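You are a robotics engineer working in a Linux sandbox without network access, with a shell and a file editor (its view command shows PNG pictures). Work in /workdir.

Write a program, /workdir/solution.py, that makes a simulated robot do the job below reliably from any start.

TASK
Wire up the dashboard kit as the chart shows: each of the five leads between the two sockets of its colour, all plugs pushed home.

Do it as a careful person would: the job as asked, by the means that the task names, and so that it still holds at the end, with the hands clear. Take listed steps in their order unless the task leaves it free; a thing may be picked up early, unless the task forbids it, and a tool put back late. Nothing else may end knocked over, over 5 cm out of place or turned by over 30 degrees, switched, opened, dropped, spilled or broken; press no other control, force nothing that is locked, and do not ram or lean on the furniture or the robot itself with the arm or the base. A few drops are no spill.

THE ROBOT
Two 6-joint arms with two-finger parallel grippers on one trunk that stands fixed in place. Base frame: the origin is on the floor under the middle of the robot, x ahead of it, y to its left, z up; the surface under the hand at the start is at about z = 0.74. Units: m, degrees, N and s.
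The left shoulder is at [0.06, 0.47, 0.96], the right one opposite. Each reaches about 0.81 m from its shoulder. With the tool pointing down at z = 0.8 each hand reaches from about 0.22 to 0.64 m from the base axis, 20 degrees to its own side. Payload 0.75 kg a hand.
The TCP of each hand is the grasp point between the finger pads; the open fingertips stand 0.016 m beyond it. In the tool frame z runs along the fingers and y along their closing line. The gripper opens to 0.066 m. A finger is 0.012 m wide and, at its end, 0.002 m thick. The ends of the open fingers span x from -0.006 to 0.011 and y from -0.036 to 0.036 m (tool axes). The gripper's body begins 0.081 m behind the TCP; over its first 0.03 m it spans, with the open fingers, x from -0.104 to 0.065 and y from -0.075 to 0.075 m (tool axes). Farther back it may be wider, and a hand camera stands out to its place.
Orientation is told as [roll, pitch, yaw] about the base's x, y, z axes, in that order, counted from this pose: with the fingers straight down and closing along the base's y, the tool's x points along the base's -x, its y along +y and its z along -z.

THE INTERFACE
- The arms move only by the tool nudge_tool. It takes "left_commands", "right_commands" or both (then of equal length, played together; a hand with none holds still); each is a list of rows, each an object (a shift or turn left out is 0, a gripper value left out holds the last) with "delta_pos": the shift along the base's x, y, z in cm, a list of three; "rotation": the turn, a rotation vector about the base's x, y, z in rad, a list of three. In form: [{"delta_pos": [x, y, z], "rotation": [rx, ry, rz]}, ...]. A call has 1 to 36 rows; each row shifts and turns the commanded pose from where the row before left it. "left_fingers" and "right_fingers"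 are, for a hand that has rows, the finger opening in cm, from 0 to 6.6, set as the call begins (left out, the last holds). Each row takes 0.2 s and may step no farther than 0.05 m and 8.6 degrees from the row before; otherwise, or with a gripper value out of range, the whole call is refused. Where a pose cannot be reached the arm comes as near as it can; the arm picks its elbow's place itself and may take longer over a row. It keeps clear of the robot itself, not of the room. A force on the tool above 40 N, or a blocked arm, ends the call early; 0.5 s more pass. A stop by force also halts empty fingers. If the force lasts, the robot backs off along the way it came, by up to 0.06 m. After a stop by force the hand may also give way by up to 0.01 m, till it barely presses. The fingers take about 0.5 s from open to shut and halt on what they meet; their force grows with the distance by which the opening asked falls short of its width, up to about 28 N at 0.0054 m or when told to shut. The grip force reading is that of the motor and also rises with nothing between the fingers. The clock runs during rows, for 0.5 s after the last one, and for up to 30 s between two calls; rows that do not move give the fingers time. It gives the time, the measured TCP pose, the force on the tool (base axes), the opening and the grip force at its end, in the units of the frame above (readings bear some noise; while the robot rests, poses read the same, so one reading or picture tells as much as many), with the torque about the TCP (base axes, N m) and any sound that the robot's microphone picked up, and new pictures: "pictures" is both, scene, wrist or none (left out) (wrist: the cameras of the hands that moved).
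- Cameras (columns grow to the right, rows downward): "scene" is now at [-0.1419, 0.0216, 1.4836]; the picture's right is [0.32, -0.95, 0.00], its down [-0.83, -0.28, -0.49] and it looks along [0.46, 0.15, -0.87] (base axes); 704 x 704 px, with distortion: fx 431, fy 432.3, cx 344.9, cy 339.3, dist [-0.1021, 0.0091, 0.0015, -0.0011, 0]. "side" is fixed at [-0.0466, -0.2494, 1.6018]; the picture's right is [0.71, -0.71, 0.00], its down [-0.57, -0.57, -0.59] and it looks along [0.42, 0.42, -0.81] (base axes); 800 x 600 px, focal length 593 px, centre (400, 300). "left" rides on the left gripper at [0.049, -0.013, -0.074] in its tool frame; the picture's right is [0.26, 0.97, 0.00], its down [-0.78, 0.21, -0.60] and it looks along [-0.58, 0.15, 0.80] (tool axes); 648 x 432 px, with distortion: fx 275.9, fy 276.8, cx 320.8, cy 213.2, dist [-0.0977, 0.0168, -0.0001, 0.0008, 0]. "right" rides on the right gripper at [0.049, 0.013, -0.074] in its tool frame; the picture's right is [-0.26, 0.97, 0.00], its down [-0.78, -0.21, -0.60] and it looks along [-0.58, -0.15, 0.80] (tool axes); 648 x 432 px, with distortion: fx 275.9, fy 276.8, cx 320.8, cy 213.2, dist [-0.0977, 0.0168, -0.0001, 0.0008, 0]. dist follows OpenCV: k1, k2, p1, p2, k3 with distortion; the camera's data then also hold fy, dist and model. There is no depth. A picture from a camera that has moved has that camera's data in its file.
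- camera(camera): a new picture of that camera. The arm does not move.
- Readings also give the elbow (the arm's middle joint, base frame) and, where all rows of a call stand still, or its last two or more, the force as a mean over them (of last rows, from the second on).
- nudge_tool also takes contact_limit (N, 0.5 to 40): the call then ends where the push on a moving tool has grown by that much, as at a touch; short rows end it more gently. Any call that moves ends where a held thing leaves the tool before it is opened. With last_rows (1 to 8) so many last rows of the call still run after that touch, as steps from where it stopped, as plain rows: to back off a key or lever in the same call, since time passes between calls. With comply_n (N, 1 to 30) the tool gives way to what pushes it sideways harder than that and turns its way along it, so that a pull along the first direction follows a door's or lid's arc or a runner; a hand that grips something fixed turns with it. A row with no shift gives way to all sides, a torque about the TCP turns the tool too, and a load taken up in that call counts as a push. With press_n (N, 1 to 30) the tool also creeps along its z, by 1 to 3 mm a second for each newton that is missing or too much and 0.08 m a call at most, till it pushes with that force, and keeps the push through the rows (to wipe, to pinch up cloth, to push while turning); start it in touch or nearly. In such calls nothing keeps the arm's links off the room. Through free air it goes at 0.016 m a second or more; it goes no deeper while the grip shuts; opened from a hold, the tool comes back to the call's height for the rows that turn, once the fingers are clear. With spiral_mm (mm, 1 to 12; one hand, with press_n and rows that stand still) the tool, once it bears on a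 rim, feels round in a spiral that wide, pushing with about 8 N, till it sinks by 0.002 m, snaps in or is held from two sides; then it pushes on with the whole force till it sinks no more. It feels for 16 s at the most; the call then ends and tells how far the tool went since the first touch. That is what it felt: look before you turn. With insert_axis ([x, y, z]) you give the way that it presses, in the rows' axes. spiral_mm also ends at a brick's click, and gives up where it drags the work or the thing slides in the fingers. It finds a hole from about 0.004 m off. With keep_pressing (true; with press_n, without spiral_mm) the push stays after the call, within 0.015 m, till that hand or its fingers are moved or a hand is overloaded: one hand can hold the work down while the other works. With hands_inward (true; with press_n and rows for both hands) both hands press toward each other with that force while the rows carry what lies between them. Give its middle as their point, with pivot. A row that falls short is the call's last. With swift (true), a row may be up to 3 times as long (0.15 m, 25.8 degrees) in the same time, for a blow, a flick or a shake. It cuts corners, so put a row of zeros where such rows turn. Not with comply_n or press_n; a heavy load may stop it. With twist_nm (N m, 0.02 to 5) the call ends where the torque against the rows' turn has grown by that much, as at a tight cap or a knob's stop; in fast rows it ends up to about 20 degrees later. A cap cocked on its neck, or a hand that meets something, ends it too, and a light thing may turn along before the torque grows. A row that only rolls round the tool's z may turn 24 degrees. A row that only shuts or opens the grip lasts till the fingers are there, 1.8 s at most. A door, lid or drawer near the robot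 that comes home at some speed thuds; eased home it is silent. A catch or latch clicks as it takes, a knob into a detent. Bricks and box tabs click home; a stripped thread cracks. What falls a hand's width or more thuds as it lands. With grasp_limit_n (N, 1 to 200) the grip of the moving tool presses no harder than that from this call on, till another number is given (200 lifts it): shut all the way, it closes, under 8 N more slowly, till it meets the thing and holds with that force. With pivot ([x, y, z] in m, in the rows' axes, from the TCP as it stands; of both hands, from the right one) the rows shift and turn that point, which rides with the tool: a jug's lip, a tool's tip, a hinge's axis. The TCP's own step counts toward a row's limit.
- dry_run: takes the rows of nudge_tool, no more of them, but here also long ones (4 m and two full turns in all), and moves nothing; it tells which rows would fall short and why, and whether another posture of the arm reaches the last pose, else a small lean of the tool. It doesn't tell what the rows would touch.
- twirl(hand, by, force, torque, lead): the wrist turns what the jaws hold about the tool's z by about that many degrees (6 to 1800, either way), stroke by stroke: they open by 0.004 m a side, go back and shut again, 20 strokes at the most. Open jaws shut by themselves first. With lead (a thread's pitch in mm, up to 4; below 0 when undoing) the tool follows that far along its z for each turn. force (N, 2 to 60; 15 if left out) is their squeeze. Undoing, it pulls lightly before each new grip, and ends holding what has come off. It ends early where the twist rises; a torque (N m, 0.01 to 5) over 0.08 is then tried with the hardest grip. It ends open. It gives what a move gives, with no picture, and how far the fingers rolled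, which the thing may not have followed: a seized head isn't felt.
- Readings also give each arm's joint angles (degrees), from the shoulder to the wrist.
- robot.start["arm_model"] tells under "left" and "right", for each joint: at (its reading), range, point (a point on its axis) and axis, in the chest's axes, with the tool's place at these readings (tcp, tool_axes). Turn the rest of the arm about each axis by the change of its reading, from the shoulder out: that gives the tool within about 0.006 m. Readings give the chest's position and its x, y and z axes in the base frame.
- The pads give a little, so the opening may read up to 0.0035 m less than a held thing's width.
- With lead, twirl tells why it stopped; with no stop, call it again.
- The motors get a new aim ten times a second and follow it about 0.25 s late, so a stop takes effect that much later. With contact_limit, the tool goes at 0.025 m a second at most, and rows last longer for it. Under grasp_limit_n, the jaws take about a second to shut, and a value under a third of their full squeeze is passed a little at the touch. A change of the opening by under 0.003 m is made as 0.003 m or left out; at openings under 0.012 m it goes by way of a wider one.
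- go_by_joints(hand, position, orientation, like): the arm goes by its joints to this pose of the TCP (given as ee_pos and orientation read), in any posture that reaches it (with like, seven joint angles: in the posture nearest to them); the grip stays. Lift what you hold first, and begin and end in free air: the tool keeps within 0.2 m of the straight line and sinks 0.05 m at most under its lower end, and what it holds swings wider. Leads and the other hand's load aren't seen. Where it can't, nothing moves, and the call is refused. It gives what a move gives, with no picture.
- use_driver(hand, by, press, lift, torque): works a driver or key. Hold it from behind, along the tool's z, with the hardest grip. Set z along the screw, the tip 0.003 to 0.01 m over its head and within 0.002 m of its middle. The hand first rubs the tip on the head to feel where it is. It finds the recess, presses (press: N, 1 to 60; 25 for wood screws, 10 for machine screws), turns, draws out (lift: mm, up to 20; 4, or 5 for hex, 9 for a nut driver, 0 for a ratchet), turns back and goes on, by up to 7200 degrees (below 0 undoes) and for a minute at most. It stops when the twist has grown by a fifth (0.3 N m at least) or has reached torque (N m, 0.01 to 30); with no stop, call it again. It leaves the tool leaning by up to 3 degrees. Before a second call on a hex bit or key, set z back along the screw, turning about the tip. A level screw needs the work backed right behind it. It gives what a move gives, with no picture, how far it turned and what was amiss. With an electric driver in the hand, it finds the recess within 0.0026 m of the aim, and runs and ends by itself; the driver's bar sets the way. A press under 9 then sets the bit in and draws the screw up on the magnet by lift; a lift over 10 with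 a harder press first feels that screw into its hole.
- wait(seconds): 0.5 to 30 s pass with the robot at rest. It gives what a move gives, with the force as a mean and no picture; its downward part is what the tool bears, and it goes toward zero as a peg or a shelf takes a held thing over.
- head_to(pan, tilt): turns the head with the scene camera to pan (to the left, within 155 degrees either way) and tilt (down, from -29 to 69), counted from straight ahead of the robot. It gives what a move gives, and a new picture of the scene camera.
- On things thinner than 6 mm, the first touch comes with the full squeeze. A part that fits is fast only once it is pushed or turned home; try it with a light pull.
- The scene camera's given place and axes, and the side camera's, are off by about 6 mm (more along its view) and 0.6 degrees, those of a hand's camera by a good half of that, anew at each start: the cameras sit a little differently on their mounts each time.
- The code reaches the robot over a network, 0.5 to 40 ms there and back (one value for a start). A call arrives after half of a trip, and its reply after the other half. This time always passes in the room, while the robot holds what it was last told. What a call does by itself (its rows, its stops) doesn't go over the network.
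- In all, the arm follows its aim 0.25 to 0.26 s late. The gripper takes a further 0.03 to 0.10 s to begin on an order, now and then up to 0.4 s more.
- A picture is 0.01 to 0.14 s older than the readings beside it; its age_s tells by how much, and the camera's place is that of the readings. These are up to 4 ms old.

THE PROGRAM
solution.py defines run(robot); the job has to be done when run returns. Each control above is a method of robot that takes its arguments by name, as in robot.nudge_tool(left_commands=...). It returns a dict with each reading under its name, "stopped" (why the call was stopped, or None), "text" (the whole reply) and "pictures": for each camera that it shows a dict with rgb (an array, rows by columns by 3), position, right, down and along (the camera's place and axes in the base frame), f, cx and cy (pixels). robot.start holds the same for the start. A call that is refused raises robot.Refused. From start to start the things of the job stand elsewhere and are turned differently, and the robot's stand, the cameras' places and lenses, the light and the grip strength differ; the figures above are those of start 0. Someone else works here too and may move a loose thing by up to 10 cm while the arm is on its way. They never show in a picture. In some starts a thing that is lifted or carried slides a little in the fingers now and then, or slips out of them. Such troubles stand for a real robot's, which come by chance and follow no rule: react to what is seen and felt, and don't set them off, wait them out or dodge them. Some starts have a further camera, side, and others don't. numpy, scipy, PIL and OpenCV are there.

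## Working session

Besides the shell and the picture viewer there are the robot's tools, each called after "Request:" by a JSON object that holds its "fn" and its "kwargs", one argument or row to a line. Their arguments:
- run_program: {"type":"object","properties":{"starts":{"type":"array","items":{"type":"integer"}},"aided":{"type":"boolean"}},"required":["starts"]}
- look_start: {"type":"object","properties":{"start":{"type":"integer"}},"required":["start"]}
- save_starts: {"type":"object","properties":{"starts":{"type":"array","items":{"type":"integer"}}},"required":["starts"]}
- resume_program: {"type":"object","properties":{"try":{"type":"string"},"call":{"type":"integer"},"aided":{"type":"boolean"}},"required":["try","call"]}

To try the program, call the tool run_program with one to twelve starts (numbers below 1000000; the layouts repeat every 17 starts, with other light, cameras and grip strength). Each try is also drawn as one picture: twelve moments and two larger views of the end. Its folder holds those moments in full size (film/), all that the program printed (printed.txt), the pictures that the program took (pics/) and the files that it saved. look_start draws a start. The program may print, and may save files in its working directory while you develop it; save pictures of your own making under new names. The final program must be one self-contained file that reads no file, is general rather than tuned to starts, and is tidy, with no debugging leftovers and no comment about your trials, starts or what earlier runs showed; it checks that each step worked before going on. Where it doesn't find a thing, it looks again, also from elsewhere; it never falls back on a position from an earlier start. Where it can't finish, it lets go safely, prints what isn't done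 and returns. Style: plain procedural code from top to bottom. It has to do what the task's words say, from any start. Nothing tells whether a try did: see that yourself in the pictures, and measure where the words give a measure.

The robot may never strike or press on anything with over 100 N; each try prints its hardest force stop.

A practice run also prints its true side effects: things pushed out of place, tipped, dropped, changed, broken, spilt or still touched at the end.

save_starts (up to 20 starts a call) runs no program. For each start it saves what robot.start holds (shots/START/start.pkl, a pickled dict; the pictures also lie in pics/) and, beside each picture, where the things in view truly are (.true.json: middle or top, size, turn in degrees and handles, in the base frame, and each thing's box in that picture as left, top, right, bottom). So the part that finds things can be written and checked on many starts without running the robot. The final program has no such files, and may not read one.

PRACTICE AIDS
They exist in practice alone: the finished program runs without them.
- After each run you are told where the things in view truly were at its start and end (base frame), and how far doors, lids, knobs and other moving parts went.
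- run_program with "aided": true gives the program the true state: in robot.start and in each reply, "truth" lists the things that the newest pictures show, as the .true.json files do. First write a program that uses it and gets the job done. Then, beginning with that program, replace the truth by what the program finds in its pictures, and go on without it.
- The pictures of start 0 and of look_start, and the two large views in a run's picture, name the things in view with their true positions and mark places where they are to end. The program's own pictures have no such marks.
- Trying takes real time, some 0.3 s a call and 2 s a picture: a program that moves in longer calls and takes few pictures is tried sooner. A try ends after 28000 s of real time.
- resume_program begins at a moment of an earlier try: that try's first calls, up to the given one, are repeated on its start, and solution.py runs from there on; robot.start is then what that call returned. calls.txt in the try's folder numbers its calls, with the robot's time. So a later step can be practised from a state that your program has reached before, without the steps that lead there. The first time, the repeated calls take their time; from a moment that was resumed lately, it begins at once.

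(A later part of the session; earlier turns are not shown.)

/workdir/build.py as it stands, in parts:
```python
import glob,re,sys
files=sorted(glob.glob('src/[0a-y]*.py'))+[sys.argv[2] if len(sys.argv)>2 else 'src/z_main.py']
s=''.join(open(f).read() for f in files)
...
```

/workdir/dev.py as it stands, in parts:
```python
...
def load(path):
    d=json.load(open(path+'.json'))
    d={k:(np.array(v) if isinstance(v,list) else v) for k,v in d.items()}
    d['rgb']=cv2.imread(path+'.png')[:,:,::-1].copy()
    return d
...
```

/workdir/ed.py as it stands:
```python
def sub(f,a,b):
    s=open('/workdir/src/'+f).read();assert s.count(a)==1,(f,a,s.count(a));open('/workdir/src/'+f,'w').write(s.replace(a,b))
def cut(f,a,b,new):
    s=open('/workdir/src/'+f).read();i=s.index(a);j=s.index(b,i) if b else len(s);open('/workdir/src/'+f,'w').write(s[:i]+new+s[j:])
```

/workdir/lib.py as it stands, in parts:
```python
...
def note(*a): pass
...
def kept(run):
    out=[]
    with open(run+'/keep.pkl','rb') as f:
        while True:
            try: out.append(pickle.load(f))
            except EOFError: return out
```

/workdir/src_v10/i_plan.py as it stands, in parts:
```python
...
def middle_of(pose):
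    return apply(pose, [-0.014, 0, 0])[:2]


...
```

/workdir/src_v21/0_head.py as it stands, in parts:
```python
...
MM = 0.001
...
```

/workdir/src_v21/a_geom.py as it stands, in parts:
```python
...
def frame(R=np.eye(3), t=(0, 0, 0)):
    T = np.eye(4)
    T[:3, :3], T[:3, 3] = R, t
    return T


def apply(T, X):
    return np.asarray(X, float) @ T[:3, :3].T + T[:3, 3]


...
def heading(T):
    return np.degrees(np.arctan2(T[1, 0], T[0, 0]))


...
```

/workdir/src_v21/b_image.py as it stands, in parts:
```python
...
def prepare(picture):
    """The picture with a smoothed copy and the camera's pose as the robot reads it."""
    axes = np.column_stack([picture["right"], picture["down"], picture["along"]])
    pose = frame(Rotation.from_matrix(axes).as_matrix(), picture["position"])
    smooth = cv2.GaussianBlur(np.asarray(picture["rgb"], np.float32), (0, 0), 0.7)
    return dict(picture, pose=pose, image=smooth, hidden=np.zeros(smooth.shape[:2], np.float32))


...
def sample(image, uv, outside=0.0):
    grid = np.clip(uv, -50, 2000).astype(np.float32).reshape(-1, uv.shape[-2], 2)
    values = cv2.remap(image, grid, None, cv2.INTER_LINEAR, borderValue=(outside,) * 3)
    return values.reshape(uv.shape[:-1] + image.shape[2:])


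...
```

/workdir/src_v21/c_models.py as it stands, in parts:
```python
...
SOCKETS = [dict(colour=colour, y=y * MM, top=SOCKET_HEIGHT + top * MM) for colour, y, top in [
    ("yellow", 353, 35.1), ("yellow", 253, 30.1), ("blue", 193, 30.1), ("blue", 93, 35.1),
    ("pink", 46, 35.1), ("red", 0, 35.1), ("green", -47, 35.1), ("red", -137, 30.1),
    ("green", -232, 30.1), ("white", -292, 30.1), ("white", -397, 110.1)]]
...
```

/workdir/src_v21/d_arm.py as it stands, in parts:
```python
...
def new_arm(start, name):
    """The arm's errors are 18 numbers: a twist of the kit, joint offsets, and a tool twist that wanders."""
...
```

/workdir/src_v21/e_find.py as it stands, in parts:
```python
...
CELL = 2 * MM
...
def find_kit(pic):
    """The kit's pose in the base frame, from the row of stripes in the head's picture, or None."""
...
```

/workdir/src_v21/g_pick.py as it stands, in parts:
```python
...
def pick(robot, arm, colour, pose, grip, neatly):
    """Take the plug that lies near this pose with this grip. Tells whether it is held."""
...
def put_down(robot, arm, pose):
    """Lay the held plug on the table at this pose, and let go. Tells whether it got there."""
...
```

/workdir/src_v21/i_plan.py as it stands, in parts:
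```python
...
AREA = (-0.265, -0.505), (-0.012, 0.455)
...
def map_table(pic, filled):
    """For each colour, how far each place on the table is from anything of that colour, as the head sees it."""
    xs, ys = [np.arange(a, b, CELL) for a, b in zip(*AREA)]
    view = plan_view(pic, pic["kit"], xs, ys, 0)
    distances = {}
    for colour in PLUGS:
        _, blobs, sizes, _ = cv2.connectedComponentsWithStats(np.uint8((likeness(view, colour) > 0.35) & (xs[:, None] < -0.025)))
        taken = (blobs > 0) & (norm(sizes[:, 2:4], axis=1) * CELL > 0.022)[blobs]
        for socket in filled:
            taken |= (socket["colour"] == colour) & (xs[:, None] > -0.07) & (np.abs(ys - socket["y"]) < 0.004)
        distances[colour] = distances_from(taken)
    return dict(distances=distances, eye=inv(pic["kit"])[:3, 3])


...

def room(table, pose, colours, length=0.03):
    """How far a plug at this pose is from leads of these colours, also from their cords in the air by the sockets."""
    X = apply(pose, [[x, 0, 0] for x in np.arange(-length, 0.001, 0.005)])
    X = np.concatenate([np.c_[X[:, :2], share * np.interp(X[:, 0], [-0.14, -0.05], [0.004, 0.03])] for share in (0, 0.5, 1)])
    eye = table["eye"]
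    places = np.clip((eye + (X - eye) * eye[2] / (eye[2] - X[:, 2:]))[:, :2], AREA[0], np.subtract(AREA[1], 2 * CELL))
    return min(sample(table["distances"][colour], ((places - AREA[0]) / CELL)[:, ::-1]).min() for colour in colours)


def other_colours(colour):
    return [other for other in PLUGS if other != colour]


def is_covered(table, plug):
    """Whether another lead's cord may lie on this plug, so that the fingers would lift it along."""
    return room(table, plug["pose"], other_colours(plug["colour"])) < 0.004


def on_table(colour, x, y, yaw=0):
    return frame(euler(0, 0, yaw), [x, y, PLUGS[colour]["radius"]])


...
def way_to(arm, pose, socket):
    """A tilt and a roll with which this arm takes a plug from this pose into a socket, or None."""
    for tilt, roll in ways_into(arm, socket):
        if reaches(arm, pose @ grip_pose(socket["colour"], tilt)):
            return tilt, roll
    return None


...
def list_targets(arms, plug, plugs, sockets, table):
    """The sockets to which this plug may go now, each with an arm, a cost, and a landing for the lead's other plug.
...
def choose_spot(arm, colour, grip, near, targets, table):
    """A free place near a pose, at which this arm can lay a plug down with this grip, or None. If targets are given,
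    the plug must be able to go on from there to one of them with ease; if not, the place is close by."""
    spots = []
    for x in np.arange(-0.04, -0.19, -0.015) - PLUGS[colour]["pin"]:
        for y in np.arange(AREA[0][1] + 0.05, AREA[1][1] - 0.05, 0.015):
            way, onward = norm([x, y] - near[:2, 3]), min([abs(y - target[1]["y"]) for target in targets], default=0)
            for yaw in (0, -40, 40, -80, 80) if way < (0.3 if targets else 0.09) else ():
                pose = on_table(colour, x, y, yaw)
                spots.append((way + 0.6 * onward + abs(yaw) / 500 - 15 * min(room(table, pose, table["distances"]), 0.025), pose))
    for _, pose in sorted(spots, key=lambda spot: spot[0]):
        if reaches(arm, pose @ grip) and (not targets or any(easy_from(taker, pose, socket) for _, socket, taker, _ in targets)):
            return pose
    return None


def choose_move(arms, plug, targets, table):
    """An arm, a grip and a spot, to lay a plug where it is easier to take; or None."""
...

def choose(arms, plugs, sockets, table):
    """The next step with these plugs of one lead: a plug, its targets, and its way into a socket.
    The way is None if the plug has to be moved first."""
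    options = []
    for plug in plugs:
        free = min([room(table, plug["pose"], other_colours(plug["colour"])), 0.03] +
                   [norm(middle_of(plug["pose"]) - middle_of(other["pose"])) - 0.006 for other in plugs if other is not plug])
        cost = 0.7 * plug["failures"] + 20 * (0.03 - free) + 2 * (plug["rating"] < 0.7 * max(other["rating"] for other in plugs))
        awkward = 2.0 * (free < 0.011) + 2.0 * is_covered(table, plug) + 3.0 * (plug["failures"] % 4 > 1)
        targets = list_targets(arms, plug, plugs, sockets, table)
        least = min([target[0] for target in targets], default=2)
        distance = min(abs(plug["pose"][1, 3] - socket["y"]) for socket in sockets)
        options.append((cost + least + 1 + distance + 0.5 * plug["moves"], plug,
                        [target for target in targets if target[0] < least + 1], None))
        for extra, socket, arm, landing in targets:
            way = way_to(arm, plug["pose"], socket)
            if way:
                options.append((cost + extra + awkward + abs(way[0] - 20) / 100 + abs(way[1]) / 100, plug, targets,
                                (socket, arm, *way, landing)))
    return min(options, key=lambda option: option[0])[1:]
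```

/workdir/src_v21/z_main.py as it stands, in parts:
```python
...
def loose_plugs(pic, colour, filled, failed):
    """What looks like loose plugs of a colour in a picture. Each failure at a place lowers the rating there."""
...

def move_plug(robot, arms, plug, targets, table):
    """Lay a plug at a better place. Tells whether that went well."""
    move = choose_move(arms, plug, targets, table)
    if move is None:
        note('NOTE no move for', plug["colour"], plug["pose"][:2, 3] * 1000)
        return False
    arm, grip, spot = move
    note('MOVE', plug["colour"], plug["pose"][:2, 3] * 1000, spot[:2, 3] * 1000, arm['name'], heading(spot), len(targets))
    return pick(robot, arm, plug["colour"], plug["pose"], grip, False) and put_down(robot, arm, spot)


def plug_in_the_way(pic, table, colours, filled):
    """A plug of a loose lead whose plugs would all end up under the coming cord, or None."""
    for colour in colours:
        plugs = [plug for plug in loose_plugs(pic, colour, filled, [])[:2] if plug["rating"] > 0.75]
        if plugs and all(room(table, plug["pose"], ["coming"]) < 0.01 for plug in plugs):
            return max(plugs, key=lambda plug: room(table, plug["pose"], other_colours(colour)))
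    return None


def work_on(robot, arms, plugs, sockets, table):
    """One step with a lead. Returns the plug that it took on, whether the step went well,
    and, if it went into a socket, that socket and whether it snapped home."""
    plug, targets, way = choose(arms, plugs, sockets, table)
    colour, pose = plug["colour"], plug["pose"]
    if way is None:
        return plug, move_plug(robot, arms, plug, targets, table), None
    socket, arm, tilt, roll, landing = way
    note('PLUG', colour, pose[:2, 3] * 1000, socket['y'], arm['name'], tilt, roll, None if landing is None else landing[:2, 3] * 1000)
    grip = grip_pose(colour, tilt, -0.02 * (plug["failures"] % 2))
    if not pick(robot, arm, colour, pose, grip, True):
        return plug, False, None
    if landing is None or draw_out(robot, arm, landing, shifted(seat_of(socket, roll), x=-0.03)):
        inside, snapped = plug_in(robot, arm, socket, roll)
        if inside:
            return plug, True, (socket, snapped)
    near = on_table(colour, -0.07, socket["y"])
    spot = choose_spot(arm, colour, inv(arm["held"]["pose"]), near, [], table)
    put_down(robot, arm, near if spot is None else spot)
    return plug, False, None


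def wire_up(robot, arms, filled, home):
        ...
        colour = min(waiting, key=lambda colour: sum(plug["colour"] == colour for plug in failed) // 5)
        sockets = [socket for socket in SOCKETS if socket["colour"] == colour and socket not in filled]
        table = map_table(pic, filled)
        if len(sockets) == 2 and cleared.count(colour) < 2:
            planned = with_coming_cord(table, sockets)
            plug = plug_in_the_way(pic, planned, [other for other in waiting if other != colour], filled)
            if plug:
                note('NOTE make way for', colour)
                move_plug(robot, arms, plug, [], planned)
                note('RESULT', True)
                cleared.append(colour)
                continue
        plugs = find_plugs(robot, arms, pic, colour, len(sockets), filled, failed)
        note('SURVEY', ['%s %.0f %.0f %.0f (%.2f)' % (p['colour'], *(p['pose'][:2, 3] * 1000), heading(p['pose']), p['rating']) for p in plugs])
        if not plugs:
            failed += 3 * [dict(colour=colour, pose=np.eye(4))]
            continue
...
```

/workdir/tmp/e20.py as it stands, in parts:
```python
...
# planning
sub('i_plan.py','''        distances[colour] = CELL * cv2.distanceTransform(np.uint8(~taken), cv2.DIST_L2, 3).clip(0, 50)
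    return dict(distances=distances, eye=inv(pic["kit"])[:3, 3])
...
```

```bash
cd /workdir && cat > tmp/e22.py <<'E'
from ed import *
sub('i_plan.py','return dict(distances=distances, eye=inv(pic["kit"])[:3, 3])','return dict(distances=distances, eye=inv(pic["kit"])[:3, 3], fixed={socket["colour"] for socket in filled})')
cut('i_plan.py','def room(','def other_colours','''def distance_at(table, places, colours):
    """The least distance from these places on the table to anything of these colours."""
    cells = (np.clip(places, AREA[0], np.subtract(AREA[1], 2 * CELL)) - AREA[0]) / CELL
    return min([sample(table["distances"][colour], cells[:, ::-1]).min() for colour in colours], default=0.1)


def room(table, pose, colours, length=0.03):
    """How far a plug at this pose is from leads of these colours, also from their cords in the air by the sockets."""
    X = apply(pose, [[x, 0, 0] for x in np.arange(-length, 0.001, 0.005)])
    X = np.concatenate([np.c_[X[:, :2], share * np.interp(X[:, 0], [-0.14, -0.05], [0.004, 0.03])] for share in (0, 0.5, 1)])
    eye = table["eye"]
    return distance_at(table, (eye + (X - eye) * eye[2] / (eye[2] - X[:, 2:]))[:, :2], colours)


def crosses(table, colour, pose, spot):
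    """Whether a plug's way to a spot leads over another lead that is plugged in, round which its cord may wind."""
    way = np.linspace(middle_of(pose), middle_of(spot), 80)[:, :2]
    beyond = norm(way - way[0], axis=1) > 0.008
    return beyond.any() and distance_at(table, way[beyond], table["fixed"] - {colour}) < 0.002


''')
sub('i_plan.py','''            for yaw in (0, -40, 40, -80, 80) if way < (0.3 if targets else 0.09) else ():
                pose = on_table(colour, x, y, yaw)
                spots.append((way + 0.6 * onward + abs(yaw) / 500 - 15 * min(room(table, pose, table["distances"]), 0.025), pose))
''','''            if way < (0.3 if targets else 0.09):
                cost = way + 0.6 * onward + 0.15 * crosses(table, colour, near, on_table(colour, x, y))
                for yaw in (0, -40, 40, -80, 80):
                    pose = on_table(colour, x, y, yaw)
                    spots.append((cost + abs(yaw) / 500 - 15 * min(room(table, pose, table["distances"]), 0.025), pose))
''')
cut('i_plan.py','def choose(arms',None,'''def choose(arms, plugs, sockets, table):
    """The next step with these plugs of one lead: a plug, its way into a socket, and a move to a better place.
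    At most one of the last two is given."""
    ways, waits, moves = [], [], []
    for plug in plugs:
        free = min([room(table, plug["pose"], other_colours(plug["colour"])), 0.03] +
                   [norm(middle_of(plug["pose"]) - middle_of(other["pose"])) - 0.006 for other in plugs if other is not plug])
        doubtful = plug["rating"] < 0.7 * max(other["rating"] for other in plugs)
        cost = 0.7 * plug["failures"] + 20 * (0.03 - free) + 2 * doubtful
        awkward = 2.0 * (free < 0.011) + 2.0 * is_covered(table, plug) + 3.0 * (plug["failures"] % 4 > 1)
        targets = list_targets(arms, plug, plugs, sockets, table)
        for extra, socket, arm, landing in targets:
            way = way_to(arm, plug["pose"], socket)
            if way:
                strain = (abs(way[0] - 20) + abs(way[1])) / 100
                ways.append((cost + extra + awkward + strain, plug, (socket, arm, *way, landing), None))
        least = min([target[0] for target in targets], default=2)
        distance = min(abs(plug["pose"][1, 3] - socket["y"]) for socket in sockets)
        waits.append((cost + least + 1 + distance + 0.5 * plug["moves"], plug,
                      [target for target in targets if target[0] < least + 1]))
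    for cost, plug, targets in waits:
        if all(cost < way[0] for way in ways):
            move = choose_move(arms, plug, targets, table)
            cost += 5 if move is None else 0.8 * crosses(table, plug["colour"], plug["pose"], move[2])
            moves.append((cost, plug, None, move))
    return min(ways + moves, key=lambda option: option[0])[1:]

''')
cut('z_main.py','def move_plug(','def plug_in_the_way','''def move_plug(robot, plug, move):
    """Lay a plug at a better place. Tells whether that went well."""
    if move is None:
        note('NOTE no move for', plug["colour"], plug["pose"][:2, 3] * 1000)
        return False
    arm, grip, spot = move
    note('MOVE', plug["colour"], plug["pose"][:2, 3] * 1000, spot[:2, 3] * 1000, arm['name'], heading(spot))
    return pick(robot, arm, plug["colour"], plug["pose"], grip, False) and put_down(robot, arm, spot)


''')
sub('z_main.py','plug, targets, way = choose(arms, plugs, sockets, table)','plug, way, move = choose(arms, plugs, sockets, table)')
sub('z_main.py','return plug, move_plug(robot, arms, plug, targets, table), None','return plug, move_plug(robot, plug, move), None')
sub('z_main.py','move_plug(robot, arms, plug, [], planned)','move_plug(robot, plug, choose_move(arms, plug, [], planned))')
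E
PYTHONPATH=. python tmp/e22.py && python build.py dev && cat > tmp/replan.py <<'E'
from lib import *
exec(open('src/z_main.py').read())
for run in sys.argv[1:]:
    fs=sorted(glob.glob(run+'/pics/*_scene.png'),key=lambda f:int(f.split('/')[-1].split('_')[0]))[1:]
    ns=[n for name,n,k in kept(run) if name=='call' and k['call']=='head_to']
    at=dict(zip(ns,fs)); filled=[]; out=[]
    st=pickle.load(open('shots/0/start.pkl','rb')); arms=[new_arm(st,n) for n in ('right','left')]
    for a in arms: a['base']=inv(frame(t=[0.498,0.2,0.74]))
    sv=None
    for l in open(run+'/out.txt'):
        w=l.split()
        if len(w)<3: continue
        if w[1]=='SURVEY': sv=int(w[0])
        if w[1]=='MOVE' and sv==int(w[0]) and w[2]!='red':
            colour=w[2]; pic=prepare(dev.load(at[sv][:-4]));find_kit(pic);t0=time.time()
            socks=[s for s in SOCKETS if s['colour']==colour and s not in filled]
            plugs=loose_plugs(pic,colour,filled,[])[:len(socks)]
            t=map_table(pic,filled);p,way,m=choose(arms,plugs,socks,t)
            old=[float(x) for x in __import__('re').findall(r'-?\d+\.\d*',l)][:4]
            print(run[-3:],sv,colour,old,'cross' if crosses(t,colour,on_table(colour,old[0]*MM,old[1]*MM),on_table(colour,old[2]*MM,old[3]*MM)) else '','| now',(p['pose'][:2,3]*1000).round(),'PLUG' if way else None if m is None else ((m[2][:2,3]*1000).round(),round(heading(m[2])),m[0]['name'],bool(crosses(t,colour,p['pose'],m[2]))),'%.0fs'%(time.time()-t0),flush=True)
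        if w[1]=='in' and w[2]=='socket':
            s=[s for s in SOCKETS if abs(s['y']-float(w[5]))<1e-4][0]
            if s not in filled: filled.append(s)
E
./py tmp/replan.py runs/021* runs/019_start30[0-35-9] runs/019_start31*
```

```text
1463 lines
315 479 yellow [-109.8, 224.2, -54.0, 250.0]  | now [-110.  224.] (array([-54., 250.]), 0, 'left', False) 1s
317 219 green [-37.0, -99.0, -54.0, -170.0] cross | now [-37. -99.] (array([-54., -65.]), 0, 'left', False) 2s
317 234 green [-49.2, 7.4, -54.0, 40.0]  | now [-49.   7.] (array([-54.,  40.]), 0, 'left', False) 2s
322 370 yellow [-78.3, 194.0, -54.0, 145.0]  | now [-78. 194.] (array([-54., 145.]), 0, 'left', False) 2s
323 106 white [-125.2, -45.4, -130.0, -185.0] cross | now [-125.  -45.] (array([-190., -170.]), 0, 'left', False) 2s
323 121 white [-156.0, -110.3, -130.0, -170.0] cross | now [-156. -110.] (array([-130., -185.]), 0, 'right', True) 2s
323 136 white [-165.8, -124.2, -115.0, -185.0]  | now [-166. -124.] (array([-115., -185.]), 0, 'left', True) 3s
323 151 white [-142.2, -162.2, -145.0, -200.0]  | now [-142. -162.] (array([-145., -200.]), 40, 'left', False) 2s
300 387 yellow [-65.2, 213.4, -69.0, 250.0]  | now [-65. 213.] (array([-69., 250.]), 0, 'left', False) 2s
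302 377 yellow [-37.8, 121.8, -69.0, 145.0]  | now [-38. 122.] (array([-69., 145.]), 0, 'left', False) 1s
303 448 yellow [-79.2, 185.4, -54.0, 145.0]  | now [-79. 185.] (array([-54., 145.]), 0, 'left', False) 2s
305 379 yellow [-78.3, 194.0, -54.0, 145.0]  | now [-78. 194.] (array([-54., 145.]), 0, 'left', False) 2s
306 389 yellow [-71.8, 191.8, -69.0, 145.0]  | now [-72. 192.] (array([-69., 145.]), 0, 'left', False) 2s
307 382 yellow [-127.8, 113.8, -54.0, 145.0]  | now [-128.  114.] (array([-84., 145.]), 0, 'left', False) 2s
309 407 yellow [-85.8, 13.8, -84.0, 55.0]  | now [-86.  14.] (array([-84.,  55.]), 0, 'left', False) 1s
310 355 yellow [-105.8, -23.8, -99.0, 25.0] cross | now [-106.  -24.] (array([-159.,   40.]), 0, 'left', False) 1s
310 370 yellow [-93.0, 11.0, -99.0, 55.0]  | now [-93.  11.] (array([-99.,  55.]), 0, 'left', False) 1s
311 395 yellow [-95.2, 178.6, -99.0, 235.0] cross | now [-95. 179.] (array([-69., 145.]), 0, 'left', False) 2s
```

```bash
cd /workdir && ls && ls src && wc -l src/* && diff -r src_v21 src
```

```text
an1.py
ba0.py
ba1.py
ba2.py
build.py
dev.py
devhooks.py
ed.py
exp_head.py
fitfing.py
lib.py
pics
pushes.py
py
runs
shots
solution.py
src
src_v10
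src_v13
src_v17
src_v19
src_v21
ss.py
start0
summ.py
sv.py
t1.py
t2.py
t3.py
t4.py
t5.py
t6.py
t7.py
t8.py
tmp
viz.py
vs.py
0_head.py
a_geom.py
b_image.py
c_models.py
d_arm.py
e_find.py
f_move.py
g_pick.py
h_insert.py
i_plan.py
z_main.py
    9 src/0_head.py
   61 src/a_geom.py
  137 src/b_image.py
  119 src/c_models.py
  118 src/d_arm.py
  104 src/e_find.py
  117 src/f_move.py
  177 src/g_pick.py
  161 src/h_insert.py
  187 src/i_plan.py
  227 src/z_main.py
 1417 total
diff -r src_v21/i_plan.py src/i_plan.py
23c23
<     return dict(distances=distances, eye=inv(pic["kit"])[:3, 3])
---
>     return dict(distances=distances, eye=inv(pic["kit"])[:3, 3], fixed={socket["colour"] for socket in filled})
33a34,39
> def distance_at(table, places, colours):
>     """The least distance from these places on the table to anything of these colours."""
>     cells = (np.clip(places, AREA[0], np.subtract(AREA[1], 2 * CELL)) - AREA[0]) / CELL
>     return min([sample(table["distances"][colour], cells[:, ::-1]).min() for colour in colours], default=0.1)
> 
> 
39,40c45,52
<     places = np.clip((eye + (X - eye) * eye[2] / (eye[2] - X[:, 2:]))[:, :2], AREA[0], np.subtract(AREA[1], 2 * CELL))
<     return min(sample(table["distances"][colour], ((places - AREA[0]) / CELL)[:, ::-1]).min() for colour in colours)
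---
>     return distance_at(table, (eye + (X - eye) * eye[2] / (eye[2] - X[:, 2:]))[:, :2], colours)
> 
> 
> def crosses(table, colour, pose, spot):
>     """Whether a plug's way to a spot leads over another lead that is plugged in, round which its cord may wind."""
>     way = np.linspace(middle_of(pose), middle_of(spot), 80)[:, :2]
>     beyond = norm(way - way[0], axis=1) > 0.008
>     return beyond.any() and distance_at(table, way[beyond], table["fixed"] - {colour}) < 0.002
122,124c134,138
<             for yaw in (0, -40, 40, -80, 80) if way < (0.3 if targets else 0.09) else ():
<                 pose = on_table(colour, x, y, yaw)
<                 spots.append((way + 0.6 * onward + abs(yaw) / 500 - 15 * min(room(table, pose, table["distances"]), 0.025), pose))
---
>             if way < (0.3 if targets else 0.09):
>                 cost = way + 0.6 * onward + 0.15 * crosses(table, colour, near, on_table(colour, x, y))
>                 for yaw in (0, -40, 40, -80, 80):
>                     pose = on_table(colour, x, y, yaw)
>                     spots.append((cost + abs(yaw) / 500 - 15 * min(room(table, pose, table["distances"]), 0.025), pose))
148,150c162,164
<     """The next step with these plugs of one lead: a plug, its targets, and its way into a socket.
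<     The way is None if the plug has to be moved first."""
<     options = []
---
>     """The next step with these plugs of one lead: a plug, its way into a socket, and a move to a better place.
>     At most one of the last two is given."""
>     ways, waits, moves = [], [], []
154c168,169
<         cost = 0.7 * plug["failures"] + 20 * (0.03 - free) + 2 * (plug["rating"] < 0.7 * max(other["rating"] for other in plugs))
---
>         doubtful = plug["rating"] < 0.7 * max(other["rating"] for other in plugs)
>         cost = 0.7 * plug["failures"] + 20 * (0.03 - free) + 2 * doubtful
157,160d171
<         least = min([target[0] for target in targets], default=2)
<         distance = min(abs(plug["pose"][1, 3] - socket["y"]) for socket in sockets)
<         options.append((cost + least + 1 + distance + 0.5 * plug["moves"], plug,
<                         [target for target in targets if target[0] < least + 1], None))
164,167c175,186
<                 options.append((cost + extra + awkward + abs(way[0] - 20) / 100 + abs(way[1]) / 100, plug, targets,
<                                 (socket, arm, *way, landing)))
<     return min(options, key=lambda option: option[0])[1:]
< 
---
>                 strain = (abs(way[0] - 20) + abs(way[1])) / 100
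>                 ways.append((cost + extra + awkward + strain, plug, (socket, arm, *way, landing), None))
>         least = min([target[0] for target in targets], default=2)
>         distance = min(abs(plug["pose"][1, 3] - socket["y"]) for socket in sockets)
>         waits.append((cost + least + 1 + distance + 0.5 * plug["moves"], plug,
>                       [target for target in targets if target[0] < least + 1]))
>     for cost, plug, targets in waits:
>         if all(cost < way[0] for way in ways):
>             move = choose_move(arms, plug, targets, table)
>             cost += 5 if move is None else 0.8 * crosses(table, plug["colour"], plug["pose"], move[2])
>             moves.append((cost, plug, None, move))
>     return min(ways + moves, key=lambda option: option[0])[1:]
diff -r src_v21/z_main.py src/z_main.py
100c100
< def move_plug(robot, arms, plug, targets, table):
---
> def move_plug(robot, plug, move):
102d101
<     move = choose_move(arms, plug, targets, table)
107c106
<     note('MOVE', plug["colour"], plug["pose"][:2, 3] * 1000, spot[:2, 3] * 1000, arm['name'], heading(spot), len(targets))
---
>     note('MOVE', plug["colour"], plug["pose"][:2, 3] * 1000, spot[:2, 3] * 1000, arm['name'], heading(spot))
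123c122
<     plug, targets, way = choose(arms, plugs, sockets, table)
---
>     plug, way, move = choose(arms, plugs, sockets, table)
126c125
<         return plug, move_plug(robot, arms, plug, targets, table), None
---
>         return plug, move_plug(robot, plug, move), None
168c167
<                 move_plug(robot, arms, plug, [], planned)
---
>                 move_plug(robot, plug, choose_move(arms, plug, [], planned))
```

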